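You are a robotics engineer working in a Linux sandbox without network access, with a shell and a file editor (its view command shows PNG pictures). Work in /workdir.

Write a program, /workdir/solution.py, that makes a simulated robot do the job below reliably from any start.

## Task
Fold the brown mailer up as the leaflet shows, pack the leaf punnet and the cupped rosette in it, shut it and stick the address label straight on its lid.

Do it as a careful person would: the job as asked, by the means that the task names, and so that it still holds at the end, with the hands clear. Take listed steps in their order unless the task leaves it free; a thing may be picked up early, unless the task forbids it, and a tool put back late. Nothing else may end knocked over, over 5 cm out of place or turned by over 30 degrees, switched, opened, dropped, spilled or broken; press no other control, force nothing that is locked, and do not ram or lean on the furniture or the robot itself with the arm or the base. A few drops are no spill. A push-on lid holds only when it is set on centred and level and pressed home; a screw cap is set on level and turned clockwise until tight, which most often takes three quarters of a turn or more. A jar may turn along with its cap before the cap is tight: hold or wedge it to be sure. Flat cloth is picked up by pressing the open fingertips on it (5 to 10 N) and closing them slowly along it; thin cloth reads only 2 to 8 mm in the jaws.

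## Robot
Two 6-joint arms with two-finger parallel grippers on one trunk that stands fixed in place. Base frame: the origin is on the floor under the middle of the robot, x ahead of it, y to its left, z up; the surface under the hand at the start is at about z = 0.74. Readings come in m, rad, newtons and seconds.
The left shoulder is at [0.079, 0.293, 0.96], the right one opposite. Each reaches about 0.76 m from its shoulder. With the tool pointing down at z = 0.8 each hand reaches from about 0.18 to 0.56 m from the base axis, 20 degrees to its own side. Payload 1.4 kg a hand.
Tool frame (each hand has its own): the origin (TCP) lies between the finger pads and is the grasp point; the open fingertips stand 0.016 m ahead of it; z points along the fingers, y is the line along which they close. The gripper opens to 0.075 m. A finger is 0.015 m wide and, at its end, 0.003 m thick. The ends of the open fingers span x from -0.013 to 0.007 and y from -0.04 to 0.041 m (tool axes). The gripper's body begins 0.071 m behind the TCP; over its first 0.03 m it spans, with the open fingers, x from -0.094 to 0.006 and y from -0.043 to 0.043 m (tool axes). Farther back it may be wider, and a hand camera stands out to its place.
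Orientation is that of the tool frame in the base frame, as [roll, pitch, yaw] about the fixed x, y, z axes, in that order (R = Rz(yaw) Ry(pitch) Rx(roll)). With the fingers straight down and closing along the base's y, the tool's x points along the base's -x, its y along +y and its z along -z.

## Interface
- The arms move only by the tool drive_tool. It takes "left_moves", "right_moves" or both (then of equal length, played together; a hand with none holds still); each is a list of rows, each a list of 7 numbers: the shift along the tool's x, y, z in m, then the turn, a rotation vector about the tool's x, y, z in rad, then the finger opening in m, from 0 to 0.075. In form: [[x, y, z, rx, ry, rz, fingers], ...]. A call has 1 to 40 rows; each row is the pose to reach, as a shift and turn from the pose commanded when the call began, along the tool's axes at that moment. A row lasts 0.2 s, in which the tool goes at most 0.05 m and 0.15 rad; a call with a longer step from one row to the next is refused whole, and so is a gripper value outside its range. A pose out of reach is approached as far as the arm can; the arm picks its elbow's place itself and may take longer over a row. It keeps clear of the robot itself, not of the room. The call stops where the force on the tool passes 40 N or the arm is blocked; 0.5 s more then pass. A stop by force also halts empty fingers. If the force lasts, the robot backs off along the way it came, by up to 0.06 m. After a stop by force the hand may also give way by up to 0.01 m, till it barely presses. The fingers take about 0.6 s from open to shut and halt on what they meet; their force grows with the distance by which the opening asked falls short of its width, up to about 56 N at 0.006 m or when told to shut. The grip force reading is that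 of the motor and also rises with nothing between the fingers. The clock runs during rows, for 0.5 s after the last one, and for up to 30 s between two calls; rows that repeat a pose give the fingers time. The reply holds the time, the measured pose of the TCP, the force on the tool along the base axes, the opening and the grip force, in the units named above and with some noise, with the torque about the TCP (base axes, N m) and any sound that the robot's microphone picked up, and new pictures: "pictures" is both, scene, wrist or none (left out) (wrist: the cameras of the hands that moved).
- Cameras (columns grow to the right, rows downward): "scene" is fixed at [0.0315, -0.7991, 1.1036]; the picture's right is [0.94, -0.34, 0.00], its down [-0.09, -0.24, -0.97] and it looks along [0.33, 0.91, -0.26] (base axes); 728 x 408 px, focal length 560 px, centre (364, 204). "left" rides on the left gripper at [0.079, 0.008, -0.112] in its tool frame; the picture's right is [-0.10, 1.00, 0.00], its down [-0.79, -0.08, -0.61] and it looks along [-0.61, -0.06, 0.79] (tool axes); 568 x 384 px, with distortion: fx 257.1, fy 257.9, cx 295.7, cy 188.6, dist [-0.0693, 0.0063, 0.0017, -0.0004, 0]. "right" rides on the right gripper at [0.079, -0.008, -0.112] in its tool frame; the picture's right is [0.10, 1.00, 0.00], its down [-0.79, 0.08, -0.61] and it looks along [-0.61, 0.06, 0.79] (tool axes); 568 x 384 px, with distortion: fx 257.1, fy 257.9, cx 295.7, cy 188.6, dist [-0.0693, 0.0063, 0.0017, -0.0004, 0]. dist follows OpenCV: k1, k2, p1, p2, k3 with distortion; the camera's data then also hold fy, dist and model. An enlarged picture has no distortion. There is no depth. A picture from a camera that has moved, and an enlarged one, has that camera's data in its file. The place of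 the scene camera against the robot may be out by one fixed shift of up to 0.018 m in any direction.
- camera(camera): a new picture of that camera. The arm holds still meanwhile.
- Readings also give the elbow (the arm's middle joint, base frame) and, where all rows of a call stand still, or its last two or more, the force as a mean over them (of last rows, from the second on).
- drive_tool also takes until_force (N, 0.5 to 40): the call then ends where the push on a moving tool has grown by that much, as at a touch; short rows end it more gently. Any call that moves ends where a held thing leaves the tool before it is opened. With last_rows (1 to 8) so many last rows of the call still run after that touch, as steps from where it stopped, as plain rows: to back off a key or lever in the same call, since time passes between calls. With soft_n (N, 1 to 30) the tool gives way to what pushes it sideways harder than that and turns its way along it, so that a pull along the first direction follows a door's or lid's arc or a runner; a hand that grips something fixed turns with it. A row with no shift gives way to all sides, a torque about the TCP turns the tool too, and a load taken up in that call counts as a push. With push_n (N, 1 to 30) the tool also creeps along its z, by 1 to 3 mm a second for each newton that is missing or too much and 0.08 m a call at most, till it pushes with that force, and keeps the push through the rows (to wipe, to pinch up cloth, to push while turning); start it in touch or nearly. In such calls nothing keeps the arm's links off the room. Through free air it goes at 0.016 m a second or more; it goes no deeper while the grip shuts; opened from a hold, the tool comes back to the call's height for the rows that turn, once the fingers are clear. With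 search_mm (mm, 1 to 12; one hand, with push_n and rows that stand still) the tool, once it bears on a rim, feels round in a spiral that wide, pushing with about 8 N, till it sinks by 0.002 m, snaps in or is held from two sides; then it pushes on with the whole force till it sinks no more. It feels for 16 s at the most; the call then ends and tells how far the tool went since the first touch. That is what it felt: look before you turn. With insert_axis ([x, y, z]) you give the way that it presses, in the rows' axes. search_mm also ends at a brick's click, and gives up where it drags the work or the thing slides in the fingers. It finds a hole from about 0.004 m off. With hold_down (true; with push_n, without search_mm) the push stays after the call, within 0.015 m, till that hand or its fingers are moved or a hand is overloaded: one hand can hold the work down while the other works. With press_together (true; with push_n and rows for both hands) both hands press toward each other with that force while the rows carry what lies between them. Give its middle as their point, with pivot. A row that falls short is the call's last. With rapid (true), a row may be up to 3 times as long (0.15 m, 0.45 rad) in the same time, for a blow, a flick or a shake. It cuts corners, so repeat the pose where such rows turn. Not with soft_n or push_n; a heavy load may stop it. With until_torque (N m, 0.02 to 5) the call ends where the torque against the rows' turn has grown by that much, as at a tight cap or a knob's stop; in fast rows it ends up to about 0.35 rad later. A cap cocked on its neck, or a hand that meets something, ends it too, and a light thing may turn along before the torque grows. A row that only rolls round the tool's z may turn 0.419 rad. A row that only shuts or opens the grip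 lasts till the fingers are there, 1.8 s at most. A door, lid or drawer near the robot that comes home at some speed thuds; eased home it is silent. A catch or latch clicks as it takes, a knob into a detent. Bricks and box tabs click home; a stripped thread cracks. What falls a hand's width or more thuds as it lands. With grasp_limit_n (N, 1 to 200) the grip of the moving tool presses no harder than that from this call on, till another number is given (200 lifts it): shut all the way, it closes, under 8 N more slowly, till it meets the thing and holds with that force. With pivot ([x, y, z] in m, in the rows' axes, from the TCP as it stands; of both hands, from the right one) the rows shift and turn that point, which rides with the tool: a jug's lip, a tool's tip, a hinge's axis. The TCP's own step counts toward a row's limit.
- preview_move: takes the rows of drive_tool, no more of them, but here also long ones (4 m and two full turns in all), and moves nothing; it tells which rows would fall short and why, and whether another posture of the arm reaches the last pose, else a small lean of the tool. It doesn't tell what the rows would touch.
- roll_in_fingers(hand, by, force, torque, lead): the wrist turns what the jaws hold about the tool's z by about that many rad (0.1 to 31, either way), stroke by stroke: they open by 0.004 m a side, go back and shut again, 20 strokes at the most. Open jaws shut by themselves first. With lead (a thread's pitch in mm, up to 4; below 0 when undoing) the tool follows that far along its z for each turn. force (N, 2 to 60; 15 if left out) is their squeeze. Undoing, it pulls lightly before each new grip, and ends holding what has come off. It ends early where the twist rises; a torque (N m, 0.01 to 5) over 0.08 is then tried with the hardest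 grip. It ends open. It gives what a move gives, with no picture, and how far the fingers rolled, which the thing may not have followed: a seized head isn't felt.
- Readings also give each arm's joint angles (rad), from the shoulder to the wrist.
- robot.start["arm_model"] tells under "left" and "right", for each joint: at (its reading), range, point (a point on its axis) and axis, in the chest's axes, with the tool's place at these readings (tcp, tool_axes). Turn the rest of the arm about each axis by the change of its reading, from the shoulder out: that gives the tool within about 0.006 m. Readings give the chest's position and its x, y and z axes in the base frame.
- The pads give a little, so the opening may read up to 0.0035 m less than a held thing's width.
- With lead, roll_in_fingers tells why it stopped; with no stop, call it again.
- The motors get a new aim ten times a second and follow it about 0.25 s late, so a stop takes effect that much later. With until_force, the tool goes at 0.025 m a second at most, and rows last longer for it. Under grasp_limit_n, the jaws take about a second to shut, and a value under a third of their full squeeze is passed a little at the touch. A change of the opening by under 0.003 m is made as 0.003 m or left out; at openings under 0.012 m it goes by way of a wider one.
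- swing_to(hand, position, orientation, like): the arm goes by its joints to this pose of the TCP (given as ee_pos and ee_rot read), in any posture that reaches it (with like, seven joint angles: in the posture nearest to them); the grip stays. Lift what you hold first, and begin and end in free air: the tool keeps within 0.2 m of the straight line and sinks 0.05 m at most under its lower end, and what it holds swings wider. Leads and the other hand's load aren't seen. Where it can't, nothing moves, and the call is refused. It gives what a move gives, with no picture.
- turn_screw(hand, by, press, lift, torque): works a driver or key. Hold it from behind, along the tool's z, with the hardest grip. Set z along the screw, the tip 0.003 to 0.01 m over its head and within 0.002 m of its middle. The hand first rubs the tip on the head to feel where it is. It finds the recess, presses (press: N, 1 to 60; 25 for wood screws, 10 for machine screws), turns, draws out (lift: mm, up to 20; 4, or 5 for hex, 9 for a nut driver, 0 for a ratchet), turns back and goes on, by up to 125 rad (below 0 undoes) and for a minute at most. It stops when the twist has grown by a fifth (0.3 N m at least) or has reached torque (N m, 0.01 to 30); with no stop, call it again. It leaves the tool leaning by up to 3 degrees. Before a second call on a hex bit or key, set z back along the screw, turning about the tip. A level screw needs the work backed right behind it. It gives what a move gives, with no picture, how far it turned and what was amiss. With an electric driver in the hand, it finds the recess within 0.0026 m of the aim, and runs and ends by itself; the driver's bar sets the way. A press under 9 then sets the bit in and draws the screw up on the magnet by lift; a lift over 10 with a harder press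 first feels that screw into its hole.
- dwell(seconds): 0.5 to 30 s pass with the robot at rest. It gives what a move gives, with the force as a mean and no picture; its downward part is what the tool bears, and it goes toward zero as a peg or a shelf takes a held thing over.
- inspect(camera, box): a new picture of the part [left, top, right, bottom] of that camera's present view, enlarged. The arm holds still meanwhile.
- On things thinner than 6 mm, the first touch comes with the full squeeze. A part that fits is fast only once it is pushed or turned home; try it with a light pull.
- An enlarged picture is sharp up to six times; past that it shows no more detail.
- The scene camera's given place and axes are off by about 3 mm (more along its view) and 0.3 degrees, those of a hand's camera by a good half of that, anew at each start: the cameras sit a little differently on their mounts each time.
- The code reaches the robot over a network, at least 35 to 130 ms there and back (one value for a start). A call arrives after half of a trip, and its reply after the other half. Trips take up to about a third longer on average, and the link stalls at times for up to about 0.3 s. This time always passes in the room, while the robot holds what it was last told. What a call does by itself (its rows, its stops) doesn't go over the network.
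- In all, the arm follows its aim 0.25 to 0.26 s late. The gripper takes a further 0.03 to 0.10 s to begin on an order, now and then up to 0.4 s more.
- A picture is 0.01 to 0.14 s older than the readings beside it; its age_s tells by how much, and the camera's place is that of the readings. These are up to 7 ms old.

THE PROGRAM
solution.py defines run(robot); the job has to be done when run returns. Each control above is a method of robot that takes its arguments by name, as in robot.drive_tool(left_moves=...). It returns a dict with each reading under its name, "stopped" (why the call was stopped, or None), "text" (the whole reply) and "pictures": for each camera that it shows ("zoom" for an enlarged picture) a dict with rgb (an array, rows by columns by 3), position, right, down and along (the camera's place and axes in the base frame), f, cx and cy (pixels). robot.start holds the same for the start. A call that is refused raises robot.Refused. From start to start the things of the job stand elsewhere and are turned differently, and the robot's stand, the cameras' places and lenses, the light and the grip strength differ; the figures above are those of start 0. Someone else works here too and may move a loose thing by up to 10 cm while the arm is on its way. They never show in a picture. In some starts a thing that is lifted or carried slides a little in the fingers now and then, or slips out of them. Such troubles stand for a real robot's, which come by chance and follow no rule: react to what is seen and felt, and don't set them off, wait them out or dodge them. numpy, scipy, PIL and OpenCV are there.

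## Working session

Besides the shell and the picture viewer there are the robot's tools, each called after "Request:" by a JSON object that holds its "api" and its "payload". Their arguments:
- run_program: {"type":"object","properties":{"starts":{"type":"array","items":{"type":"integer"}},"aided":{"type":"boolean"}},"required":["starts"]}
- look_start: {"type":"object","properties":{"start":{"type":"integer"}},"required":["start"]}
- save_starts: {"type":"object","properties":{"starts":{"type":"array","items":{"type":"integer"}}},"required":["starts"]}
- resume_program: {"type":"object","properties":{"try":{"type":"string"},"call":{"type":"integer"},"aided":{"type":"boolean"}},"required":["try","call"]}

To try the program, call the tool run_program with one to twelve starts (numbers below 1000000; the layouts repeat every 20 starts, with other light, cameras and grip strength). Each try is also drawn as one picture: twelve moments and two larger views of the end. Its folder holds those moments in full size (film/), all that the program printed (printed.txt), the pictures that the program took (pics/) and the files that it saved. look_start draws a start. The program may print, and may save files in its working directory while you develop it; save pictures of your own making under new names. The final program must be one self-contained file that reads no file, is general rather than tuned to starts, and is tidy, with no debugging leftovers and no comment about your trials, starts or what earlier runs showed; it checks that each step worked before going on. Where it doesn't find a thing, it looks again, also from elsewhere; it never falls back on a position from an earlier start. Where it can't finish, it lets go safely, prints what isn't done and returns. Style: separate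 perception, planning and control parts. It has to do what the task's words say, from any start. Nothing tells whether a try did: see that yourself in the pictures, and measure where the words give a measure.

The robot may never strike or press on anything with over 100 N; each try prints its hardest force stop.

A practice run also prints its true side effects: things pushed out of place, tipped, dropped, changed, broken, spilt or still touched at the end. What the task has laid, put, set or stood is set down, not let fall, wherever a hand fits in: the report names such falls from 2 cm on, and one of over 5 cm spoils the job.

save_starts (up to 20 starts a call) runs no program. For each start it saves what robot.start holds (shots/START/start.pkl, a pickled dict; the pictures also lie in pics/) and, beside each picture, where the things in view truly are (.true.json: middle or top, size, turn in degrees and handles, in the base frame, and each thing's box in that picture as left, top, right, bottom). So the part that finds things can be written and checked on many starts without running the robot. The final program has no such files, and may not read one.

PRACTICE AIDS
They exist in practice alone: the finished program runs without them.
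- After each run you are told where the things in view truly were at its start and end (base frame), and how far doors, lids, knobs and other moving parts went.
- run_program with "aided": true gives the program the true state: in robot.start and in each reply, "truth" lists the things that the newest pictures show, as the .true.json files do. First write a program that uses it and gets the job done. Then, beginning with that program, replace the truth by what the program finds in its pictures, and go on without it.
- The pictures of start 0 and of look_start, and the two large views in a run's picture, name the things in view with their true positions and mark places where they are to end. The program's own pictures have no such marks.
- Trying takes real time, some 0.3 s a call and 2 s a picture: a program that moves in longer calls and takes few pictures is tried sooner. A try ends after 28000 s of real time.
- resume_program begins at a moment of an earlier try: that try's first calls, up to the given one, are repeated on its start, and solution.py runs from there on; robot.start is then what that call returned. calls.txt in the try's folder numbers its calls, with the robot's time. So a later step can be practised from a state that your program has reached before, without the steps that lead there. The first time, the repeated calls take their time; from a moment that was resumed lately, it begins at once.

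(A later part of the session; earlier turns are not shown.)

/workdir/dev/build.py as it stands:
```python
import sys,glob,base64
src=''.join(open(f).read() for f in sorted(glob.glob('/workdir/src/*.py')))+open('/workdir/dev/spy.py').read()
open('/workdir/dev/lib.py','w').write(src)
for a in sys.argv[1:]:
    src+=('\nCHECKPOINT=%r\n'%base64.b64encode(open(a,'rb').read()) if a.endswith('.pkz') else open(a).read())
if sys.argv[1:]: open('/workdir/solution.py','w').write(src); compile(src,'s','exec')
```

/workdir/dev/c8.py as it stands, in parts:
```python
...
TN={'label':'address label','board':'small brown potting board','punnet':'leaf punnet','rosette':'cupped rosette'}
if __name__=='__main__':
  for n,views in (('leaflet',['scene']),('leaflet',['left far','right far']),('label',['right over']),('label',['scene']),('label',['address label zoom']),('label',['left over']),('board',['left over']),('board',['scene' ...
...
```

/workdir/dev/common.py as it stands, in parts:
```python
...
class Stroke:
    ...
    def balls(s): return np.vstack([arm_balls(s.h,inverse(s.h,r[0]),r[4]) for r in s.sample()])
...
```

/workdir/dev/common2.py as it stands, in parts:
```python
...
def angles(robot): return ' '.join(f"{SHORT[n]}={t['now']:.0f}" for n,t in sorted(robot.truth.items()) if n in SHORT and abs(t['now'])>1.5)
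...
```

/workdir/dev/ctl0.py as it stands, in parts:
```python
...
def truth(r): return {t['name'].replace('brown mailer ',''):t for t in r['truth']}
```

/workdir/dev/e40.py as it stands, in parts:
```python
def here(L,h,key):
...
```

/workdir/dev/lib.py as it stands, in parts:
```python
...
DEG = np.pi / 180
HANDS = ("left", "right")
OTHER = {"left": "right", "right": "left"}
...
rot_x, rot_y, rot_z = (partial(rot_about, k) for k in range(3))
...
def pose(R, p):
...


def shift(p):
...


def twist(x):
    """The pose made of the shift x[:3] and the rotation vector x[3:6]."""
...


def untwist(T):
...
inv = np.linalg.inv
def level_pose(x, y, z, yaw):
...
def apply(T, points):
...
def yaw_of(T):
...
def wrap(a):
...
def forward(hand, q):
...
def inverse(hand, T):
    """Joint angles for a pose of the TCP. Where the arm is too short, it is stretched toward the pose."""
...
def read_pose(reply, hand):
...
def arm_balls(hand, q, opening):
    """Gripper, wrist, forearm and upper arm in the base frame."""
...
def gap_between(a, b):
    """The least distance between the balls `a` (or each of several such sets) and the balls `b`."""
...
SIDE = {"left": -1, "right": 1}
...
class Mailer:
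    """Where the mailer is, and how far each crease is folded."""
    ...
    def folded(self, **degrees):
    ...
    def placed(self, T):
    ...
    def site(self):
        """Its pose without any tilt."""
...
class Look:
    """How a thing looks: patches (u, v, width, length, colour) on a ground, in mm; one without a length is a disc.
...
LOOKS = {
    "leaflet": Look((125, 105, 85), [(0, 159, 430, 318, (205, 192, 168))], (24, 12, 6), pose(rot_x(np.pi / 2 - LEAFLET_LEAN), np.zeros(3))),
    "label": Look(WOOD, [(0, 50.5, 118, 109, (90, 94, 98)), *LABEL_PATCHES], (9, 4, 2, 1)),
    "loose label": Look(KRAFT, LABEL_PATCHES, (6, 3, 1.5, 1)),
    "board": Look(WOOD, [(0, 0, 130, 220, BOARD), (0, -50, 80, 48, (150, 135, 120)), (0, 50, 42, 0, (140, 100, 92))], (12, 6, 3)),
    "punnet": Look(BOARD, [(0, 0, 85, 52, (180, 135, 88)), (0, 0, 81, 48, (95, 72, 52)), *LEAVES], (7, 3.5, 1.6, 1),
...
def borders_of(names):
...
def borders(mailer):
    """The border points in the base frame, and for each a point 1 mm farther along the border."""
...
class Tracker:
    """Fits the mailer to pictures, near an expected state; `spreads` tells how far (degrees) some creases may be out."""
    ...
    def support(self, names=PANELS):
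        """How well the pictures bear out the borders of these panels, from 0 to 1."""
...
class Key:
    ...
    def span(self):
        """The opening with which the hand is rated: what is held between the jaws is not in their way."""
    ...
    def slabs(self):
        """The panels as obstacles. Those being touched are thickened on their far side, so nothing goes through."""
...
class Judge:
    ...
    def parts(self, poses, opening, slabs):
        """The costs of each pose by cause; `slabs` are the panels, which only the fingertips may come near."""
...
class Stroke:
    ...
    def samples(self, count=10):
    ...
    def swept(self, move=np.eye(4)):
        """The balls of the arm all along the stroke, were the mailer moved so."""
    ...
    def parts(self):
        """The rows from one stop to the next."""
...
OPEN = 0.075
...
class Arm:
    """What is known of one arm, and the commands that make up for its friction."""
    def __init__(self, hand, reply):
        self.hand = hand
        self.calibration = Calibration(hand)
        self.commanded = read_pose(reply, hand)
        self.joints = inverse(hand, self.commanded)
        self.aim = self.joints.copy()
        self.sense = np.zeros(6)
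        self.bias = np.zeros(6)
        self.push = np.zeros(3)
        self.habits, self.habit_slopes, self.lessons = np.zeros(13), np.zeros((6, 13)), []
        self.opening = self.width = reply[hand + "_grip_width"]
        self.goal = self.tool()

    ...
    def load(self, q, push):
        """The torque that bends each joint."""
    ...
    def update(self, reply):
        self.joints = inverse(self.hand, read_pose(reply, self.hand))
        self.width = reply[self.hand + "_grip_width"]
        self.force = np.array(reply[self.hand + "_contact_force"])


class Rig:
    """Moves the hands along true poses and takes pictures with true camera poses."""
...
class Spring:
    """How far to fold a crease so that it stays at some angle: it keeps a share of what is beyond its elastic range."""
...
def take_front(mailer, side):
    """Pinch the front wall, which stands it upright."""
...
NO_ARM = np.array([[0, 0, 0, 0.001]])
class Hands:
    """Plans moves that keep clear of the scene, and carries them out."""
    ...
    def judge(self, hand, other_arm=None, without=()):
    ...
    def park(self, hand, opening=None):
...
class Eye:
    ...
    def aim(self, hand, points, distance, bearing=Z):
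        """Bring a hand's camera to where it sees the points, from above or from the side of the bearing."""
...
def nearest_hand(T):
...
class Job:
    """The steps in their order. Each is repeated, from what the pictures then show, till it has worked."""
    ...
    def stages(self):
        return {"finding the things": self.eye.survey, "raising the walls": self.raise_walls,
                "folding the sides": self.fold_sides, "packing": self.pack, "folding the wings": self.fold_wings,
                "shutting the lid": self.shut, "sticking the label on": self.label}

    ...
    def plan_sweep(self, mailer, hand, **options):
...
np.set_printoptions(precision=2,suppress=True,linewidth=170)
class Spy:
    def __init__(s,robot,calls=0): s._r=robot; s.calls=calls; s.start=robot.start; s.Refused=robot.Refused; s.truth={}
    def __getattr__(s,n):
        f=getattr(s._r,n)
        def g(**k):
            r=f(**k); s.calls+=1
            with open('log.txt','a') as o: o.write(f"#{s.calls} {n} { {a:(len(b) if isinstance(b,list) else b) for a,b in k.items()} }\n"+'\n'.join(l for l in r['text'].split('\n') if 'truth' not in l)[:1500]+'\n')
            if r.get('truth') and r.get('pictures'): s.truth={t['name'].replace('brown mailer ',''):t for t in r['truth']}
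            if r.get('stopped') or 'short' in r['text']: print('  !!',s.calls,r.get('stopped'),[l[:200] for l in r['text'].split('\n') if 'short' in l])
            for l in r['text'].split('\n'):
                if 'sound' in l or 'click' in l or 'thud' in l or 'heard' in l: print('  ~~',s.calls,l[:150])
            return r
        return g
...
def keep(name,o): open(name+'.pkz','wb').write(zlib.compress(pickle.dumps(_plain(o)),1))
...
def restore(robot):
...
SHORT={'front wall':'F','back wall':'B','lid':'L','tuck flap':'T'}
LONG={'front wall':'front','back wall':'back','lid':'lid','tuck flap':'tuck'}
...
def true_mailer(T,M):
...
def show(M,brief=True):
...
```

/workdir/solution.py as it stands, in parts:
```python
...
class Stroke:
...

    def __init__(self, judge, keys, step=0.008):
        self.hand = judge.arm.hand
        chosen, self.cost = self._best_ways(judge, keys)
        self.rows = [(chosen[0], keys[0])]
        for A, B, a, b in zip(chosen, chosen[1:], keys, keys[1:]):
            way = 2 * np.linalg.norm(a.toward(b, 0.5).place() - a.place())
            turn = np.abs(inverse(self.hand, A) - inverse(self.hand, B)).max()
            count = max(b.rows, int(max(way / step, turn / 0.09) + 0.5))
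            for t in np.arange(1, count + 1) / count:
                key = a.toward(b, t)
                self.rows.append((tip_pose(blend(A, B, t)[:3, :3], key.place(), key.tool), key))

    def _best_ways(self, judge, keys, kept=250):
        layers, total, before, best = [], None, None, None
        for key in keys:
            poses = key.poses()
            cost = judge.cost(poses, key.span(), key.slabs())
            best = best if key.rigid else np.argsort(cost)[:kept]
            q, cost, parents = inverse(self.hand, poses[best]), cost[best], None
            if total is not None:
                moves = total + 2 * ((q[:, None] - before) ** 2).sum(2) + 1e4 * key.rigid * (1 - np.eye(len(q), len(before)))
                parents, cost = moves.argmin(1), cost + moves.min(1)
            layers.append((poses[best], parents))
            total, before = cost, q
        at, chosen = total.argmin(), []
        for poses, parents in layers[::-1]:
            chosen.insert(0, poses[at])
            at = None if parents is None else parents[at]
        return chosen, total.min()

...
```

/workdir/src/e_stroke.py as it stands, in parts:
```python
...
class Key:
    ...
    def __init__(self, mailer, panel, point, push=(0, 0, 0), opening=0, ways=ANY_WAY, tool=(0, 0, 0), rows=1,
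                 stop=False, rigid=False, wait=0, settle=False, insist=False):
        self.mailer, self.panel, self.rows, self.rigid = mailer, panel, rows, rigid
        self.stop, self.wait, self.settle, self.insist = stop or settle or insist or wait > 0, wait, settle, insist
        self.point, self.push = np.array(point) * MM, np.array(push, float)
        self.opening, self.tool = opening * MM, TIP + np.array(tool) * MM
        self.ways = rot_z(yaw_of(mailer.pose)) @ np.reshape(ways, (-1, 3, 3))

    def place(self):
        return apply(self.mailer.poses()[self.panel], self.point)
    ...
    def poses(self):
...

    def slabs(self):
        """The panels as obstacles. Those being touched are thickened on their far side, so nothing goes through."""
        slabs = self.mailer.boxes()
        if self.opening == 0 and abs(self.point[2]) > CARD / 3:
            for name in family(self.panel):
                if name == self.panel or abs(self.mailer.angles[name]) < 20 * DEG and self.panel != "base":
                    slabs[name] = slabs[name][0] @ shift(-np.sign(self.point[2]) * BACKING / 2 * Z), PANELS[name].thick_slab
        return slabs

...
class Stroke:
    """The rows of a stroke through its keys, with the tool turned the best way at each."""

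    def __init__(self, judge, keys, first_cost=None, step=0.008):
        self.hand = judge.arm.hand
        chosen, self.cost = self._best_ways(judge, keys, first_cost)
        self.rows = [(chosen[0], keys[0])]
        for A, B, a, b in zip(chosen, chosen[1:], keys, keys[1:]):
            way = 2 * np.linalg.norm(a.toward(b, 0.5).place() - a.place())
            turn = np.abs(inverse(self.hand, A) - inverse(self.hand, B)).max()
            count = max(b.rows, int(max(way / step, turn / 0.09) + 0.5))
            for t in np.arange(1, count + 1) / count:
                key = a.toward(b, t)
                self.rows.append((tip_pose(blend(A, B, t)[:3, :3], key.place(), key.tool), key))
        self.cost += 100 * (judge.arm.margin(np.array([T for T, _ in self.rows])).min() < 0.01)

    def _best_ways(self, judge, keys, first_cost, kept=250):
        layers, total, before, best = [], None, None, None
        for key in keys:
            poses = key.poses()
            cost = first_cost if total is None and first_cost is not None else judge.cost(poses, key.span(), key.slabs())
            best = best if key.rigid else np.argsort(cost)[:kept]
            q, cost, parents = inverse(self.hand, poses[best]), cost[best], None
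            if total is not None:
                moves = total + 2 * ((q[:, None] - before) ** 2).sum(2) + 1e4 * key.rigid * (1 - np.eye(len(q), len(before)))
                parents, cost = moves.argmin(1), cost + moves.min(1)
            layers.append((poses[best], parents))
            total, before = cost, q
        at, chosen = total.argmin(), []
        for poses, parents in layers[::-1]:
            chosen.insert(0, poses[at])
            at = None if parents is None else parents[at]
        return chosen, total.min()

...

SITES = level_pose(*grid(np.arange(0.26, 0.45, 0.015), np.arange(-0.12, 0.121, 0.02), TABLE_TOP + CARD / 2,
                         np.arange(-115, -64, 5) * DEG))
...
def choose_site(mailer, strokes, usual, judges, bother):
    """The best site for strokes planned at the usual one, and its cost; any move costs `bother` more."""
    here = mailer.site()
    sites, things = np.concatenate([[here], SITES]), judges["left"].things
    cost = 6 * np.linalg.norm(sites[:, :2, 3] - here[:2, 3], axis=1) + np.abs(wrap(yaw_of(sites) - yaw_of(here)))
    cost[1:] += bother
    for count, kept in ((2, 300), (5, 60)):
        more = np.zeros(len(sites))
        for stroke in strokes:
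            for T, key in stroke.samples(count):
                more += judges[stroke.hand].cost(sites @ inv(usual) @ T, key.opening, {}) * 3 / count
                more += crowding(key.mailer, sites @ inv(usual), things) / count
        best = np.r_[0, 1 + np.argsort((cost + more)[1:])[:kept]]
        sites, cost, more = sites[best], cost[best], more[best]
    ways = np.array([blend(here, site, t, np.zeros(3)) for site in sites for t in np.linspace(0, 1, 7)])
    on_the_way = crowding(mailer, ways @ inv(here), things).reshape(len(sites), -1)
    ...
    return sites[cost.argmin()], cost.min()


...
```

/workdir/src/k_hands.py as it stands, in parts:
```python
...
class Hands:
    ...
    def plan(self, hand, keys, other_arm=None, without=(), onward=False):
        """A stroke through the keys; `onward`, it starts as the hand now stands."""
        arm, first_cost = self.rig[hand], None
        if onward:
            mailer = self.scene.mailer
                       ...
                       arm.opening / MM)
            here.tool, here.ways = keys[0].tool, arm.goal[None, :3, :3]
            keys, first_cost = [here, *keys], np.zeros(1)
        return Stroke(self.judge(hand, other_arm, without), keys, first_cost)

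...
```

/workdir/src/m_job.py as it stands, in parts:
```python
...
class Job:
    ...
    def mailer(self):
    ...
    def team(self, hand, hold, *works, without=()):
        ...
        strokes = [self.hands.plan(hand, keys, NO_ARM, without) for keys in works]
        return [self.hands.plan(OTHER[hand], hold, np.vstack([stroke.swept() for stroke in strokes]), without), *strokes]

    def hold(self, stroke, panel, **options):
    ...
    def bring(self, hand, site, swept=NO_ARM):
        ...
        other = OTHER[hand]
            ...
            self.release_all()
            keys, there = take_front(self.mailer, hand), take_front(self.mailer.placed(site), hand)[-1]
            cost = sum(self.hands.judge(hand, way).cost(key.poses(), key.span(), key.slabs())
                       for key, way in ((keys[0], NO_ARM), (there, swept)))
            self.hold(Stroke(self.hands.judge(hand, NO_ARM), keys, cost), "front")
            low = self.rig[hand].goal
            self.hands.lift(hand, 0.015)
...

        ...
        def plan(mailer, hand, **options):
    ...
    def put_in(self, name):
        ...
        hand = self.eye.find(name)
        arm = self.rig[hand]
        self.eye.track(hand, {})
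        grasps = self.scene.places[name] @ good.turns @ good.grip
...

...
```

```bash
cd /workdir; wc -l src/*.py | tail -20; tail -14 src/m_job.py; grep -n "keeps_shape" src/*.py; cd dev; python3 build.py && python3 -c "import lib; print('ok')"
```

```text
   182 src/a_geom.py
   117 src/b_body.py
    90 src/b_box.py
    39 src/b_scene.py
    90 src/c_cam.py
   197 src/d_flat.py
    95 src/d_things.py
   160 src/d_track.py
    59 src/e_plan.py
   211 src/e_stroke.py
   239 src/f_ctl.py
   190 src/g_folds.py
    33 src/h_goods.py
   138 src/i_lid.py
    47 src/j_label.py
   151 src/k_hands.py
   176 src/l_eye.py
   393 src/m_job.py
  2607 total
        hands.park(hand)
        hands.do(other, pin[4:] + [key for v in (8, -6, -18, -30, 31) for key in dab(mailer, 0, v, 6)], onward=True)


def run(robot):
    job = Job(robot)
    stages = job.stages()
    try:
        for name, stage in list(stages.items()):
            stage()
            del stages[name]
    except (Trouble, robot.Refused) as trouble:
        print(f"Giving up: {trouble}. Not done: {', '.join(stages)}.")
        job.clear()
ok
```

```bash
cd /workdir/dev; df -h /workdir | tail -1; python3 - <<'E'
s=open('spy.py').read()
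s=s.replace("s.truth={}\n","s.truth={}; s.seen={}\n",1)
s=s.replace("for t in r['truth']}\n","for t in r['truth']}; s.seen.update(s.truth)\n",1)
s=s.replace("print('  !!',s.calls,r.get('stopped'),[l[:200] for l in r['text'].split('\\n') if 'short' in l])","say('  !!',s.calls,r.get('stopped'),[l[:200] for l in r['text'].split('\\n') if 'short' in l])")
s=s.replace("print('  ~~',s.calls,l[:150])","say('  ~~',s.calls,l[:150])")
s=s.replace("class Spy:","def say(*a):\n    with open('dev.txt','a') as o: print(*a,file=o)\nclass Spy:",1)
open('spy.py','w').write(s)
E
cat > full.py <<'E'

import traceback,time as _time
USE_TRUTH=True; STOP_AFTER=None; DEV={'O':np.eye(4)}
TN={'label':'address label','board':'small brown potting board','punnet':'leaf punnet','rosette':'cupped rosette'}
def lean_pic(p):
    p=copy.copy(p); p.depth=p.depth.astype(np.float16); return p
def truly(robot,M):
    O=DEV['O']; t=true_mailer(robot.seen,M.placed(inv(O)@M.pose)); return t.placed(O@t.pose)
def differ(M,t,names):
    d=untwist(inv(t.pose)@M.pose); k={v:SHORT[n] for n,v in LONG.items()}
    a={k[n]:(M.angles[n]-t.angles[n])/DEG for n in names}
    bad=np.linalg.norm(d[:2])>.0035 or abs(d[5])>2*DEG or any(abs(x)>(5 if n[1:] not in('t','i') else 12) for n,x in a.items())
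    return bad,'%.1f %.1f %.1f %.1f° '%(*d[:3]*1000,d[5]/DEG)+' '.join(f'{n}{x:+.0f}' for n,x in a.items() if abs(x)>1.5)
_fit=Tracker.fit; _tinit=Tracker.__init__
def tinit(s,*a): _tinit(s,*a); DEV['tracker']=s; DEV['targs']=a
Tracker.__init__=tinit
_track=Eye.track
def track(s,hand,spreads,*a,**k):
    r=s.rig.robot; r.seen={}; err=None; DEV['tracker']=None
    try: _track(s,hand,spreads,*a,**k)
    except Trouble as e: err=e
    tr=DEV['tracker']
    if tr is None: raise err
    t=truly(r,tr.mailer) if r.seen else None
    bad,txt=differ(tr.mailer,t,[LONG[n] for n in r.seen if n in LONG]) if t else (False,'')
    say(f"  #{r.calls} track {hand[0]}{len(tr.maps)} s={tr.support():.2f}",show(t or tr.mailer),'|',txt,'BAD'*int(bad),err or '')
    pics,exp,spr,things=DEV['targs']; keep(f'tr_{r.calls:04d}',([lean_pic(p) for p in pics],exp,spr,things,a,t,list(r.seen)))
    if t and USE_TRUTH and (bad or err): s.scene.mailer=t
    elif err: raise err
Eye.track=track
_search=Look.search
def search(s,pictures,frame,reach,turn):
    T,rating=_search(s,pictures,frame,reach,turn); r=DEV['robot']; n=next(k for k,v in LOOKS.items() if v is s); t=r.truth.get(TN.get(n.replace('loose ','')))
    e=' err %.1f %.1f %.1f°'%(*(T[:2,3]-apply(DEV['O'],t['centre'])[:2])*1000,wrap(yaw_of(T)-t['yaw']*DEG)/DEG) if t else ''
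    say(f'  #{r.calls} look {n} {reach[0]:.2f} r={rating:.2f} (%.0f %.0f %.0f)'%(*T[:2,3]*1000,yaw_of(T)/DEG)+e)
    keep(f'lk_{r.calls:04d}',(n,[lean_pic(p) for p in pictures],frame,reach,turn,t,DEV['O'])); return T,rating
Look.search=search
_psc=Eye.place_scene_camera
def psc(s):
    r=s.rig.robot; _psc(s); M=s.scene.mailer
    if r.seen:
        DEV['O']=np.eye(4); DEV['O']=M.site()@inv(truly(r,M).site()); say(f'  #{r.calls} blank',show(M),'offset',(M.pose[:2,3]-apply(inv(DEV['O']),M.pose[:3,3])[:2])*1000,'%.1f°'%(yaw_of(DEV['O'])/DEG),len(s.sightings),len(s.blanks))
Eye.place_scene_camera=psc
_follow=Hands.follow
def follow(s,stroke,*a,**k):
    if k.get('parts',slice(None)).start is None: say(f'  #{s.rig.robot.calls} {stroke.hand} stroke on {stroke.rows[-1][1].panel} cost %.1f'%stroke.cost,why(s,stroke) if stroke.cost>12 else '')
    _follow(s,stroke,*a,**k)
def why(s,S):
    J=s.judge(S.hand); worst={}
    for T,k in S.rows[::2]:
        for n,c in J.parts(T[None],k.span(),k.slabs()).items(): worst[n]=max(worst.get(n,0),c[0])
    return {n:round(float(c)) for n,c in worst.items() if c>2}
Hands.follow=follow
_site=Job.site_for
def site_for(s,*a):
    T,c=_site(s,*a); say('  site (%.0f %.0f %.0f) %.1f'%(*T[:2,3]*1000,yaw_of(T)/DEG,c)); return T,c
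Job.site_for=site_for
def save(job,name):
    rig=copy.copy(job.rig); rig.lenses={n:copy.copy(l) for n,l in rig.lenses.items()}
    for l in rig.lenses.values(): l.rgb=l.depth=None
    r=job.rig.robot; keep(f'ck_{r.calls:04d}',(r.calls,(rig,job.scene,job.spring,job.holds,DEV['O'],DEV['stage']))); say(f'#{r.calls} {name} t={job.rig.reply["time"]:.0f}')
def stepped(name):
    f=getattr(Job,name)
    def g(s,*a):
        save(s,name+' '+' '.join(x for x in a if isinstance(x,str)))
        try: return f(s,*a)
        except Trouble as e: say('  TROUBLE',e); raise
    setattr(Job,name,g)
for _n in 'scoop sweep set_back set_ear roll put_in set_wing bend_flap fold_flap tuck_flap stick_label fold_sides pack'.split(): stepped(_n)
_note=Spring.note
def note(s,name,top,rest): say('  spring %s top %.0f rest %.1f share %.3f'%(name,top,rest,rest/(top-9))); _note(s,name,top,rest)
Spring.note=note
def begin(robot):
    if 'CHECKPOINT' in globals():
        robot,rig,scene,spring,holds,DEV['O'],stage=restore(robot)
        for l in rig.lenses.values(): l.depth=np.full((l.height,l.width),9,np.float32)
        job=object.__new__(Job); job.rig,job.scene,job.spring,job.holds=rig,scene,spring,holds; job.hands=Hands(rig,scene); job.eye=Eye(job.hands)
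    else: robot=Spy(robot); job=Job(robot); stage=None
    DEV['robot']=robot; DEV['stage']=stage; return job
def go_on(job):
    stages=job.stages(); names=list(stages); t0=_time.time()
    try:
        for n in names[names.index(DEV['stage']) if DEV['stage'] else 0:]:
            DEV['stage']=n; stages[n]()
            if n==STOP_AFTER: break
        print('done',DEV['stage'])
    except Exception as e:
        print('FAILED in',DEV['stage'],repr(e)); say(traceback.format_exc()[-900:])
    save(job,'end real %.0f'%(_time.time()-t0))
def run(robot): go_on(begin(robot))
E
cat > fake.py <<'E'
# offline dry run: a robot that goes exactly where it is told, eyes replaced by the expected state
import sys,pickle,json,os; os.makedirs('/tmp/fake',exist_ok=True)
exec(open('/workdir/dev/lib.py').read()); exec(open('/workdir/dev/full.py').read()); os.chdir('/tmp/fake')
def truth_of(n):
    T={}
    for c in('scene','left','right'):
        for t in json.load(open(f'/workdir/shots/{n}/pics/000_{c}.true.json'))['things']: T[t['name']]=t
    return T
class Fake:
    Refused=RuntimeError
    def __init__(s,n):
        s.start=pickle.load(open(f'/workdir/shots/{n}/start.pkl','rb')); s.T={h:read_pose(s.start,h) for h in HANDS}; s.w={h:.075 for h in HANDS}; s.t=0; s.block=0
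    def reply(s):
        r={'text':'','stopped':None,'time':s.t}
        for h in HANDS: r|={h+'_ee_pos':s.T[h][:3,3],h+'_ee_rot':Rotation.from_matrix(s.T[h][:3,:3]).as_euler('xyz'),h+'_grip_width':max(s.w[h],s.block),h+'_contact_force':[0,0,0]}
        return r
    def drive_tool(s,grasp_limit_n=None,**k):
        if grasp_limit_n: s.block=.05*(grasp_limit_n<6)
        for h in HANDS:
            m=k.get(h+'_moves')
            if m: s.T[h]=s.T[h]@twist(np.array(m[-1][:6])); s.w[h]=m[-1][6]; n=len(m)
        s.t+=.2*n+.5; return s.reply()
    def dwell(s,seconds): s.t+=seconds; return s.reply()
def dry(n,places=None):
    global say
    job=begin(Fake(n)); T=truth_of(n); sc=job.scene; m=T['brown mailer']
    Rig.settle=lambda *a,**k:True; Hands.insist=lambda *a:0; Arm.learn=lambda s:0
    Arm.tool=lambda s:getattr(s,'goal',forward(s.hand,s.joints))
    sc.mailer=Mailer(level_pose(*m['centre'][:2],.7415,m['yaw']*DEG)); sc.unexplored=set()
    sc.places=places(n,T)
    def tr(s,hand,spreads,*a,**k):
        M=s.scene.mailer; s.aim(hand,borders(M)[0][borders_of(["base","front","back",*spreads])],.28,M.site()[:3,:3]@(0.35*SIDE[hand],-.25,1)); say('  track',show(M))
    Eye.track=tr; Eye.find=lambda s,name:nearest_hand(s.scene.places[name])
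    for h in HANDS: job.hands.park(h,OPEN)
    DEV['stage']='raising the walls'; go_on(job)
def places(n,T):
    P={k:level_pose(*T[v]['centre'][:2],.815 if k=='label' else .752,T[v]['yaw']*DEG) for k,v in TN.items() if v in T}
    P.setdefault('label',level_pose(.4,-.42,.815,-np.pi/2)); P.setdefault('board',level_pose(.42,.36,.752,-np.pi/2))
    for k,v in(('punnet',-.05),('rosette',.05)): P.setdefault(k,P['board']@shift([0,v,0]))
    P['leaflet']=level_pose(.565 if n in(5,7,14,18) else .62,0,.74,-np.pi/2); return P
if __name__=='__main__':
    say=print; dry(int(sys.argv[1]),places)
E
python3 build.py; time python3 fake.py 0 2>&1 | cut -c1-170 | head -120
```

```text
/dev/vda        252G  2.7G   79G   4% /
#2 scoop  t=8
  site (260 -20 -80) 4.1
  site (260 -28 -127) 0.2
  #2 left stroke on base cost 0.1 
  track  (260 -28 0 -127.0)
  #5 right stroke on right wing cost 12.7 {'right wing': 3}
  track B=34 (260 -28 0 -127.0)
#23 sweep  t=71
  site (320 -40 -95) 4.8
  site (320 0 -85) 4.9
  track B=34 (320 -40 -0 -95.0)
  site (320 -40 -95) 0.9
  site (320 -40 -85) 9.1
  #35 right stroke on back cost 112.9 {}
  TROUBLE the right hand has no room for its next stroke
the front fold: the right hand has no room for its next stroke; looking again
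  track B=34 (320 -40 -0 -95.0)
#38 sweep  t=112
  site (320 -40 -95) 0.9
  site (320 -40 -85) 4.1
  #38 right stroke on back cost 112.9 {}
  TROUBLE the right hand has no room for its next stroke
the front fold: the right hand has no room for its next stroke; looking again
  track B=34 (320 -40 -0 -95.0)
#44 sweep  t=127
  site (320 -40 -95) 0.9
  site (320 -40 -85) 4.1
  #44 right stroke on back cost 112.9 {}
  TROUBLE the right hand has no room for its next stroke
the front fold: the right hand has no room for its next stroke; looking again
  track B=34 (320 -40 -0 -95.0)
#50 sweep  t=143
  site (320 -40 -95) 0.9
  site (320 -40 -85) 4.1
  #50 right stroke on back cost 112.9 {}
  TROUBLE the right hand has no room for its next stroke
the front fold: the right hand has no room for its next stroke; looking again
  track B=34 (320 -40 -0 -95.0)
FAILED in raising the walls Trouble('the front fold did not work')
Traceback (most recent call last):
  File "<string>", line 84, in go_on
  File "<string>", line 2345, in raise_walls
  File "<string>", line 2249, in achieve
  File "<string>", line 2261, in repeat
Trouble: the front fold did not work

#56 end real 27 t=158
real	0m30.217s
user	0m47.694s
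sys	0m3.297s
```

```bash
cd /workdir/dev; cat > q1.py <<'E'
from fake import *
import fake
job=begin(Fake(0)); H=job.hands; job.scene.unexplored=set()
def why2(S,o):
    J=H.judge(S.hand,o); worst={}
    for T,k in S.rows:
        for n,c in J.parts(T[None],k.span(),k.slabs()).items(): worst[n]=max(worst.get(n,0),c[0])
    return {n:round(float(c)) for n,c in worst.items() if c>1}
if __name__=='__main__':
  for x,y,yaw in ((.34,0,-90),(.32,-.04,-95),(.34,0,-80),(.34,0,-100)):
    M=Mailer(level_pose(x,y,.7415,yaw*DEG)).folded(back=34)
    for h in HANDS:
        a,b=job.plan_sweep(M,h); print(x,y,yaw,h,'%.0f %.0f'%(a.cost,b.cost),why2(a,b.swept()),why2(b,NO_ARM),[round(gap_between(arm_balls(h,inverse(h,T),k.opening),a.swept()[-len(job.rig[h].balls()):])*1000) for T,k in b.samples()])
E
python3 q1.py; grep -n -B1 -A12 "def rock\|def sweep" common.py e2[5-6].py | cut -c1-260 | head -50
```

```text
0.34 0 -90 left 113 5 {'other arm': 111} {'front': 1} [83, 76, 65, 57, 44, 31, 30, 41, 56, 80]
0.34 0 -90 right 113 5 {'other arm': 111} {'front': 1} [83, 76, 65, 57, 44, 31, 30, 41, 56, 80]
0.32 -0.04 -95 left 113 6 {'other arm': 111} {'front': 1, 'plinth': 1} [83, 76, 65, 57, 44, 31, 30, 41, 56, 80]
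0.32 -0.04 -95 right 113 111 {'other arm': 111} {'front': 1, 'plinth': 106} [83, 76, 65, 57, 44, 31, 30, 41, 56, 80]
0.34 0 -80 left 113 5 {'other arm': 111} {'front': 1} [83, 76, 65, 57, 44, 31, 30, 41, 56, 80]
0.34 0 -80 right 113 6 {'other arm': 111} {'front': 1} [83, 76, 65, 57, 44, 31, 30, 41, 56, 80]
0.34 0 -100 left 113 6 {'other arm': 111} {'front': 1} [83, 76, 65, 57, 44, 31, 30, 41, 56, 80]
0.34 0 -100 right 113 5 {'other arm': 111} {'front': 1} [83, 76, 65, 57, 44, 31, 30, 41, 56, 80]
common.py-208-    return S
common.py:209:def sweepk(L,h,name,keys,g=0.0,pt=TIP):
common.py-210-    """keys: (angle,R,(u,v,w) on the flat panel,Q,n,cut)"""
common.py-211-    S=Stroke(h,g,pt)
common.py-212-    for k0,k1 in zip(keys[:1]+keys[:-1],keys):
common.py-213-        for j in range(1,k1[4]+1):
common.py-214-            t=j/k1[4]; a,p,Q=[(1-t)*np.array(k0[i],float)+t*np.array(k1[i],float) for i in (0,2,3)]
common.py-215-            M=L.M.folded({name:a*DEG}); T=M.poses()[name]; S.add(tip_pose(L.M.pose[:3,:3]@mix(k0[1],k1[1],t),apply(T,p*MM),pt),T[:3,2]*Q,M,k1[5]*(j==k1[4]))
common.py-216-    return S
common.py-217-def raised(M): return {n:b for n,b in M.boxes().items() if top_of(b)>0.75}
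common.py:218:def sweep(L,h,R,name,p,A,g=0.0,Q=1.0,cuts=(),back=None,step=10,pt=TIP,R1=None,hold=2,also={}):
common.py-219-    """tip follows the point p (flat coords, w<0 behind) of panel `name` through the angles A"""
common.py-220-    S=Stroke(h,g,pt); cuts=list(cuts); P=PANELS[name]; r=abs((np.array(p)*MM-P.crease)@P.outward); n=int((A[1]-A[0])*DEG*r/(step*MM))+1
common.py-221-    def add(a,Q,cut,k):
common.py-222-        M=L.M.folded({name:a*DEG}|also); T=M.poses()[name]; S.add(tip_pose(L.M.pose[:3,:3]@(R if R1 is None else mix(R,R1,k)),apply(T,np.array(p)*MM),pt),T[:3,2]*Q,M,cut)
common.py-223-    for k in np.linspace(0,1,n+1):
common.py-224-        a=A[0]+k*(A[1]-A[0]); cut=bool(cuts) and a>=cuts[0]
common.py-225-        if cut: cuts.pop(0)
common.py-226-        add(a,Q*min(1,k*4),2*cut,k)
common.py-227-    for j in range(hold): add(A[1],Q,2*(j==hold-1),1)
common.py-228-    if back is not None:
common.py-229-        for a in np.linspace(A[1],back,int(n*(A[1]-back)/(A[1]-A[0])/1.5)+2)[1:]: add(a,0,0,(a-A[0])/(A[1]-A[0]))
common.py-230-    return S
```

```bash
cd /workdir/src; cat > /workdir/dev/ed.py <<'E'
def sub(f,a,b,n=1):
    f=f if '/' in f else '/workdir/src/'+f
    s=open(f).read(); assert a in s,(f,a); open(f,'w').write(s.replace(a,b,n))
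E
cd ../dev; python3 - <<'E'
from ed import sub
sub('e_stroke.py','''        self.ways = rot_z(yaw_of(mailer.pose)) @ np.reshape(ways, (-1, 3, 3))
''','''        self.ways = rot_z(yaw_of(mailer.pose)) @ np.reshape(ways, (-1, 3, 3))
        self.reached, self.later_cost = False, 0
''')
sub('e_stroke.py','''    def slabs(self):''','''    def cost(self, judge):
        return np.zeros(1) if self.reached else judge.cost(self.poses(), self.span(), self.slabs()) + self.later_cost

    def slabs(self):''')
sub('e_stroke.py','''keys, first_cost=None, step=0.008):''','''keys, step=0.008):''')
sub('e_stroke.py','''self._best_ways(judge, keys, first_cost)''','''self._best_ways(judge, keys)''')
sub('e_stroke.py','''judge, keys, first_cost, kept=250''','''judge, keys, kept=250''')
sub('e_stroke.py','''            poses = key.poses()
            cost = first_cost if total is None and first_cost is not None else judge.cost(poses, key.span(), key.slabs())
''','''            poses, cost = key.poses(), key.cost(judge)
''')
sub('e_stroke.py','''    cost[1:] += bother
''','''    cost += (np.linalg.norm(sites[:, :2, 3] - usual[:2, 3], axis=1) / 0.12) ** 2 + (wrap(yaw_of(sites) - yaw_of(usual)) / 0.3) ** 2
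    cost[1:] += bother
''')
sub('k_hands.py','''        arm, first_cost = self.rig[hand], None
''','''        arm = self.rig[hand]
''')
sub('k_hands.py','''            here.tool, here.ways = keys[0].tool, arm.goal[None, :3, :3]
            keys, first_cost = [here, *keys], np.zeros(1)
        return Stroke(self.judge(hand, other_arm, without), keys, first_cost)''','''            here.tool, here.ways, here.reached = keys[0].tool, arm.goal[None, :3, :3], True
            keys = [here, *keys]
        return Stroke(self.judge(hand, other_arm, without), keys)''')
sub('m_job.py','''        return [self.hands.plan(OTHER[hand], hold, np.vstack([stroke.swept() for stroke in strokes]), without), *strokes]
''','''        staying = max(hold[::-1], key=lambda key: np.linalg.norm(key.push))
        staying.later_cost = staying.cost(self.hands.judge(OTHER[hand], np.vstack([stroke.swept() for stroke in strokes]), without))
        return [self.hands.plan(OTHER[hand], hold, NO_ARM, without), *strokes]
''')
sub('m_job.py','''            keys, there = take_front(self.mailer, hand), take_front(self.mailer.placed(site), hand)[-1]
            cost = sum(self.hands.judge(hand, way).cost(key.poses(), key.span(), key.slabs())
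                       for key, way in ((keys[0], NO_ARM), (there, swept)))
            self.hold(Stroke(self.hands.judge(hand, NO_ARM), keys, cost), "front")
''','''            keys = take_front(self.mailer, hand)
            keys[-1].later_cost = take_front(self.mailer.placed(site), hand)[-1].cost(self.hands.judge(hand, swept))
            self.hold(self.hands.plan(hand, keys, NO_ARM), "front")
''')
sub('/workdir/dev/fake.py',"(0.35*SIDE[hand],-.25,1)); say('  track',show(M))","(0.35*SIDE[hand],-.25,1))")
E
python3 build.py; time python3 fake.py 0 2>&1 | cut -c1-170 | head -90
```

```text
#2 scoop  t=8
  site (260 0 -85) 4.3
  site (260 -20 -95) 4.0
  site (260 -20 -95) 4.5
  site (260 -20 -95) 0.4
  #13 left stroke on base cost 0.2 
  #16 right stroke on right wing cost 8.4 
#34 sweep  t=105
  site (320 -40 -90) 4.4
  site (335 20 -90) 4.4
  site (320 -40 -90) 0.9
  site (320 -20 -85) 9.2
  #45 right stroke on back cost 1.1 
  #47 left stroke on front cost 8.9 
  #56 right stroke on right inner cost 0.1 
#60 set_back  t=180
  #60 left stroke on back cost 2.2 
  spring back top 145 rest 91.0 share 0.670
#66 fold_sides  t=216
FAILED in folding the sides IndexError('index 6 is out of bounds for axis 0 with size 1')
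Traceback (most recent call last):
  File "<string>", line 84, in go_on
  File "<string>", line 66, in g
  File "<string>", line 2396, in fold_sides
  File "<string>", line 2396, in <lambda>
  File "<string>", line 2410, in plan_side
  File "<string>", line 2294, in team
  File "<string>", line 1946, in plan
  File "<string>", line 1146, in __init__
  File "<string>", line 1170, in _best_ways
IndexError: index 6 is out of bounds for axis 0 with size 1

#69 end real 16 t=222
real	0m18.656s
user	0m28.375s
sys	0m1.815s
```

```bash
cd /workdir/dev; python3 - <<'E'
from ed import sub
sub('e_stroke.py','best = best if key.rigid else','best = best if key.rigid and layers else')
sub('e_stroke.py','np.arange(0.26, 0.45, 0.015)','np.arange(0.29, 0.45, 0.015)')
E
python3 build.py; time python3 fake.py 0 2>&1 | cut -c1-170 | tail -n +17 | head -90
```

```text
  #61 left stroke on back cost 2.4 
  spring back top 145 rest 91.0 share 0.670
#67 fold_sides  t=216
  site (425 -40 -75) 5.8
  site (320 80 -70) 22.5
#70 set_ear left back t=221
  site (425 -40 -75) 5.8
  #70 right stroke on base cost 5.5 
  #81 left stroke on left back ear cost 4.4 
  spring left back ear top 148 rest 93.0 share 0.670
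#88 set_ear left front t=289
  #88 left stroke on left front ear cost 5.6 
  spring left front ear top 148 rest 93.0 share 0.670
#94 roll left t=320
  #95 left stroke on left inner cost 5.6 
  #111 left stroke on base cost 0.9 
#114 set_ear right back t=369
  site (380 120 -95) 4.6
  #117 left stroke on base cost 2.0 
  #127 right stroke on right back ear cost 4.5 
  spring right back ear top 148 rest 93.0 share 0.670
#134 set_ear right front t=444
  #134 right stroke on right front ear cost 5.4 
  spring right front ear top 148 rest 93.0 share 0.670
#140 roll right t=477
  #141 right stroke on right inner cost 4.9 
  #156 right stroke on base cost 0.8 
#159 pack  t=522
  site (410 -40 -85) 8.9
#172 put_in rosette t=562
#184 put_in punnet t=598
#197 set_wing right t=635
  #197 left stroke on lid cost 7.1 
  #202 right stroke on right wing cost 1.9 
  spring right wing top 148 rest 93.0 share 0.670
#211 set_wing left t=685
  #214 right stroke on lid cost 10.2 
  #219 left stroke on left wing cost 1.9 
  spring left wing top 148 rest 93.0 share 0.670
#228 bend_flap  t=742
  #231 left stroke on lid cost 0.1 
  #239 left stroke on lid cost 7.8 
#247 fold_flap  t=809
  #248 right stroke on back cost 1.1 
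  #252 left stroke on tuck cost 1.1 
#263 tuck_flap  t=842
  #263 left stroke on lid cost 2.4 
  #270 left stroke on lid cost 1.1 
#284 stick_label  t=886
  #289 right stroke on base cost 1.8 
  #293 left stroke on base cost 0.2 
  #299 left stroke on base cost 1.4 
done sticking the label on
#306 end real 46 t=964
real	0m48.899s
user	1m6.448s
sys	0m7.084s
```

```bash
cd /workdir/dev; python3 build.py full.py; (export OMP_NUM_THREADS=1 OPENBLAS_NUM_THREADS=1; for n in $(seq 1 19); do python3 fake.py $n > /tmp/dry_$n.txt 2>&1; done) > /dev/null 2>&1 &
echo started
```

```text
started
```

Request:
{"api": "run_program", "payload": {"starts": [0], "aided": true}}

```text
start 0: the program ran to its end; ended at 509 s after 168 calls; force stops 0; side effects: none; picture: runs/097_start0/film.png
truly, at the start (base frame, m): brown mailer middle [0.26, -0.028, 0.741], turned -127.0 degrees; leaf punnet middle [0.474, 0.295, 0.76], turned 32.0 degrees; brown mailer inside top [0.263, -0.03, 0.743], turned -127.0 degrees; cupped rosette middle [0.421, 0.38, 0.763], turned 32.0 degrees; address label middle [0.339, -0.344, 0.815], turned -90.0 degrees; brown mailer back wall middle [0.324, -0.077, 0.741], turned to -0.0 degrees (shut 90.0, open 0.0); brown mailer right back ear middle [0.262, -0.156, 0.741], turned to 0.0 degrees (shut 90.0, open 0.0); brown mailer left inner wall middle [0.371, 0.119, 0.741], turned to -0.0 degrees (shut 90.0, open 0.0); brown mailer lid middle [0.387, -0.124, 0.741], turned to -0.0 degrees (shut 90.0, open 0.0); brown mailer right lid wing middle [0.329, -0.2, 0.741], turned to 0.0 degrees (shut 90.0, open 0.0); brown mailer left wall top middle [0.35, 0.092, 0.741], turned to -0.0 degrees (shut 90.0, open 0.0); brown mailer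 right outer wall middle [0.19, -0.12, 0.741], turned to -0.0 degrees (shut 90.0, open 0.0); brown mailer left outer wall middle [0.329, 0.064, 0.741], turned to -0.0 degrees (shut 90.0, open 0.0); brown mailer left front ear middle [0.258, 0.101, 0.741], turned to -0.0 degrees (shut 90.0, open 0.0); brown mailer tuck flap middle [0.447, -0.17, 0.741], turned to -0.0 degrees (shut 90.0, open 0.0); brown mailer left back ear middle [0.384, 0.005, 0.741], turned to 0.0 degrees (shut 90.0, open 0.0)
truly, at the end (base frame, m): brown mailer middle [0.293, -0.017, 0.742], turned -106.0 degrees; leaf punnet middle [0.474, 0.295, 0.76], turned 32.0 degrees; brown mailer inside top [0.297, -0.018, 0.743], turned -106.0 degrees; cupped rosette middle [0.421, 0.38, 0.763], turned 32.0 degrees; address label middle [0.339, -0.344, 0.815], turned -90.0 degrees; brown mailer front wall middle [0.216, 0.005, 0.742], turned to 0.0 degrees (shut 90.0, open 0.0); brown mailer right front ear middle [0.19, -0.093, 0.742], turned to 0.0 degrees (shut 90.0, open 0.0); brown mailer left front ear middle [0.244, 0.102, 0.742], turned to 0.0 degrees (shut 90.0, open 0.0); brown mailer right outer wall middle [0.262, -0.128, 0.742], turned to 0.0 degrees (shut 90.0, open 0.0); brown mailer back wall middle [0.369, -0.038, 0.753], turned to 21.3 degrees (shut 90.0, open 0.0); brown mailer right wall top middle [0.253, -0.161, 0.742], turned to -0.0 degrees (shut 90.0, open 0.0); brown mailer left outer wall middle [0.324, 0.094, 0.742], turned to 0.1 degrees (shut 90.0, open 0.0); brown mailer right back ear middle [0.34, -0.135, 0.752], turned to 0.1 degrees (shut 90.0, open 0.0); brown mailer right lid wing middle [0.407, -0.142, 0.799], turned to 37.7 degrees (shut 90.0, open 0.0); brown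 mailer right inner wall middle [0.244, -0.194, 0.742], turned to -0.0 degrees (shut 90.0, open 0.0); brown mailer left back ear middle [0.394, 0.06, 0.752], turned to -1.3 degrees (shut 90.0, open 0.0)
truly, parts that move: brown mailer back wall turns from 90 (shut) to 0 (open) degrees: -0 at the start, -0 to 57.9 on the way, 21.3 at the end; brown mailer right back ear turns from 90 (shut) to 0 (open) degrees: 0 at the start, 0 to 0.1 on the way, 0.1 at the end; brown mailer left inner wall turns from 90 (shut) to 0 (open) degrees: -0 at the start, -0 to 0.2 on the way, 0.1 at the end; brown mailer lid turns from 90 (shut) to 0 (open) degrees: -0 at the start, -0 to 14.7 on the way, 6.2 at the end; brown mailer right lid wing turns from 90 (shut) to 0 (open) degrees: 0 at the start, 0 to 67.7 on the way, 37.7 at the end; brown mailer left wall top turns from 90 (shut) to 0 (open) degrees: -0 at the start, -0.2 to -0 on the way, -0.2 at the end; brown mailer right outer wall turns from 90 (shut) to 0 (open) degrees: -0 at the start, -0 to -0 on the way, 0 at the end; brown mailer left outer wall turns from 90 (shut) to 0 (open) degrees: -0 at the start, -0 to 0.1 on the way, 0.1 at the end
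the back fold: the right arm was stopped on its way; looking again
the back fold: the right arm was stopped on its way; looking again
FAILED in raising the walls Trouble('the back fold did not work')
```

```bash
cd /workdir/runs/097_start0; ls | head -50 | tr '\n' ' '; echo; cut -c1-200 dev.txt
```

```text
calls.txt ck_0068.pkz ck_0112.pkz ck_0124.pkz ck_0158.pkz ck_0168.pkz dev.txt film film.png lk_0052.pkz lk_0054.pkz lk_0056.pkz lk_0058.pkz lk_0060.pkz lk_0062.pkz lk_0064.pkz lk_0066.pkz lk_0068.pkz log.txt pics printed.txt solution.py tr_0082.pkz tr_0088.pkz tr_0112.pkz tr_0124.pkz tr_0129.pkz tr_0158.pkz tr_0168.pkz 
  #45 blank  (255 -29 -0 -127.0) offset [-4.38 -0.94] 0.0° 18 1
  #52 look leaflet 0.35 r=0.55 (612 -1 -88)
  #54 look board 0.27 r=0.31 (443 339 32) err 0.5 2.6 -0.3°
  #56 look board 0.01 r=0.35 (445 338 32) err 2.2 2.0 0.1°
  #58 look punnet 0.27 r=0.15 (470 295 32) err 0.0 0.7 -0.2°
  #60 look punnet 0.01 r=0.34 (469 294 32) err -0.3 -0.1 -0.2°
  #62 look rosette 0.27 r=0.32 (416 380 28) err -0.2 1.1 -3.9°
  #64 look rosette 0.01 r=0.54 (416 379 177) err -0.4 0.3 145.4°
  #66 look label 0.27 r=0.34 (337 -345 -89) err 2.3 0.0 0.9°
  #68 look label 0.01 r=0.51 (337 -346 -90) err 2.3 -0.7 0.4°
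#68 scoop  t=194
  site (290 40 -85) 4.8
  site (290 -20 -100) 4.3
  #82 track r2 s=0.64  (289 -17 0 -105.5) | -1.0 0.6 -0.7 0.2°   
  site (290 40 -85) 9.3
  site (290 -16 -105) 1.0
  #83 left stroke on base cost 0.1 
  #88 track r2 s=0.64  (289 -17 0 -105.5) | 1.7 -0.4 -0.5 0.3°   
  #88 right stroke on right wing cost 10.7 
  !! 112 None ["right hand out of reach, approached as far as the arm can: row 22 (row 22: the arm would meet the robot's body; short by 0.005 m and 0.07 rad)"]
  #112 track r3 s=0.56 B=19 L=5 rw=31 (289 -17 0 -105.5) | -0.3 0.9 -0.8 0.1° rw-32 L-2 BAD the right arm was stopped on its way
#112 scoop  t=313
  site (290 20 -85) 4.2
  site (289 -17 -105) 1.1
  !! 113 None ['right hand out of reach, approached as far as the arm can: row 24 (row 24: joint 4 at its end (1 is at the shoulder); short by 0.006 m and 0.052 rad)']
  TROUBLE the right arm was stopped on its way
  #124 track r5 s=0.61 B=19 L=5 rw=31 (289 -17 0 -105.5) | 0.4 0.5 -1.0 0.1° rw-2 T-5 BAD 
#124 scoop  t=371
  site (290 20 -85) 4.2
  site (289 -17 -105) 1.1
  #124 left stroke on base cost 0.2 
  #129 track r2 s=0.58 B=19 L=5 rw=31 (289 -17 0 -105.5) | 0.2 0.1 -0.4 0.2°   
  #129 right stroke on right wing cost 4.7 
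  !! 158 None ["right hand out of reach, approached as far as the arm can: row 23 (row 23: the arm would meet the robot's body; short by 0.004 m and 0.052 rad)"]
  #158 track r3 s=0.59 B=21 L=6 rw=38 (289 -18 0 -105.6) | -0.6 0.9 -0.9 0.1° rw-5 B+2 L-2 BAD the right arm was stopped on its way
#158 scoop  t=472
  site (290 20 -85) 4.2
  site (289 -18 -106) 1.3
  !! 159 None ['right hand out of reach, approached as far as the arm can: row 25 (row 25: joint 4 at its end (1 is at the shoulder); short by 0.01 m and 0.07 rad)']
  TROUBLE the right arm was stopped on its way
  #168 track r4 s=0.55 B=21 L=6 rw=38 (289 -18 0 -105.6) | 0.5 0.6 -1.2 0.1° rw-4 B+4 L-3 T-6 lw-3 BAD 
Traceback (most recent call last):
  File "solution.py", line 2757, in go_on
    DEV['stage']=n; stages[n]()
                    ~~~~~~~~~^^
  File "solution.py", line 2349, in raise_walls
    self.achieve("back", 22, self.scoop)
    ~~~~~~~~~~~~^^^^^^^^^^^^^^^^^^^^^^^^
  File "solution.py", line 2253, in achieve
    self.repeat(f"the {name} fold", lambda: self.mailer.degrees(name) >= least, step, family(name), tries)
    ~~~~~~~~~~~^^^^^^^^^^^^^^^^^^^^^^^^^^^^^^^^^^^^^^^^^^^^^^^^^^^^^^^^^^^^^^^^^^^^^^^^^^^^^^^^^^^^^^^^^^^
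  File "solution.py", line 2265, in repeat
    raise Trouble(f"{what} did not work")
<run_path>.Trouble: the back fold did not work

#168 end real 451 t=509
```

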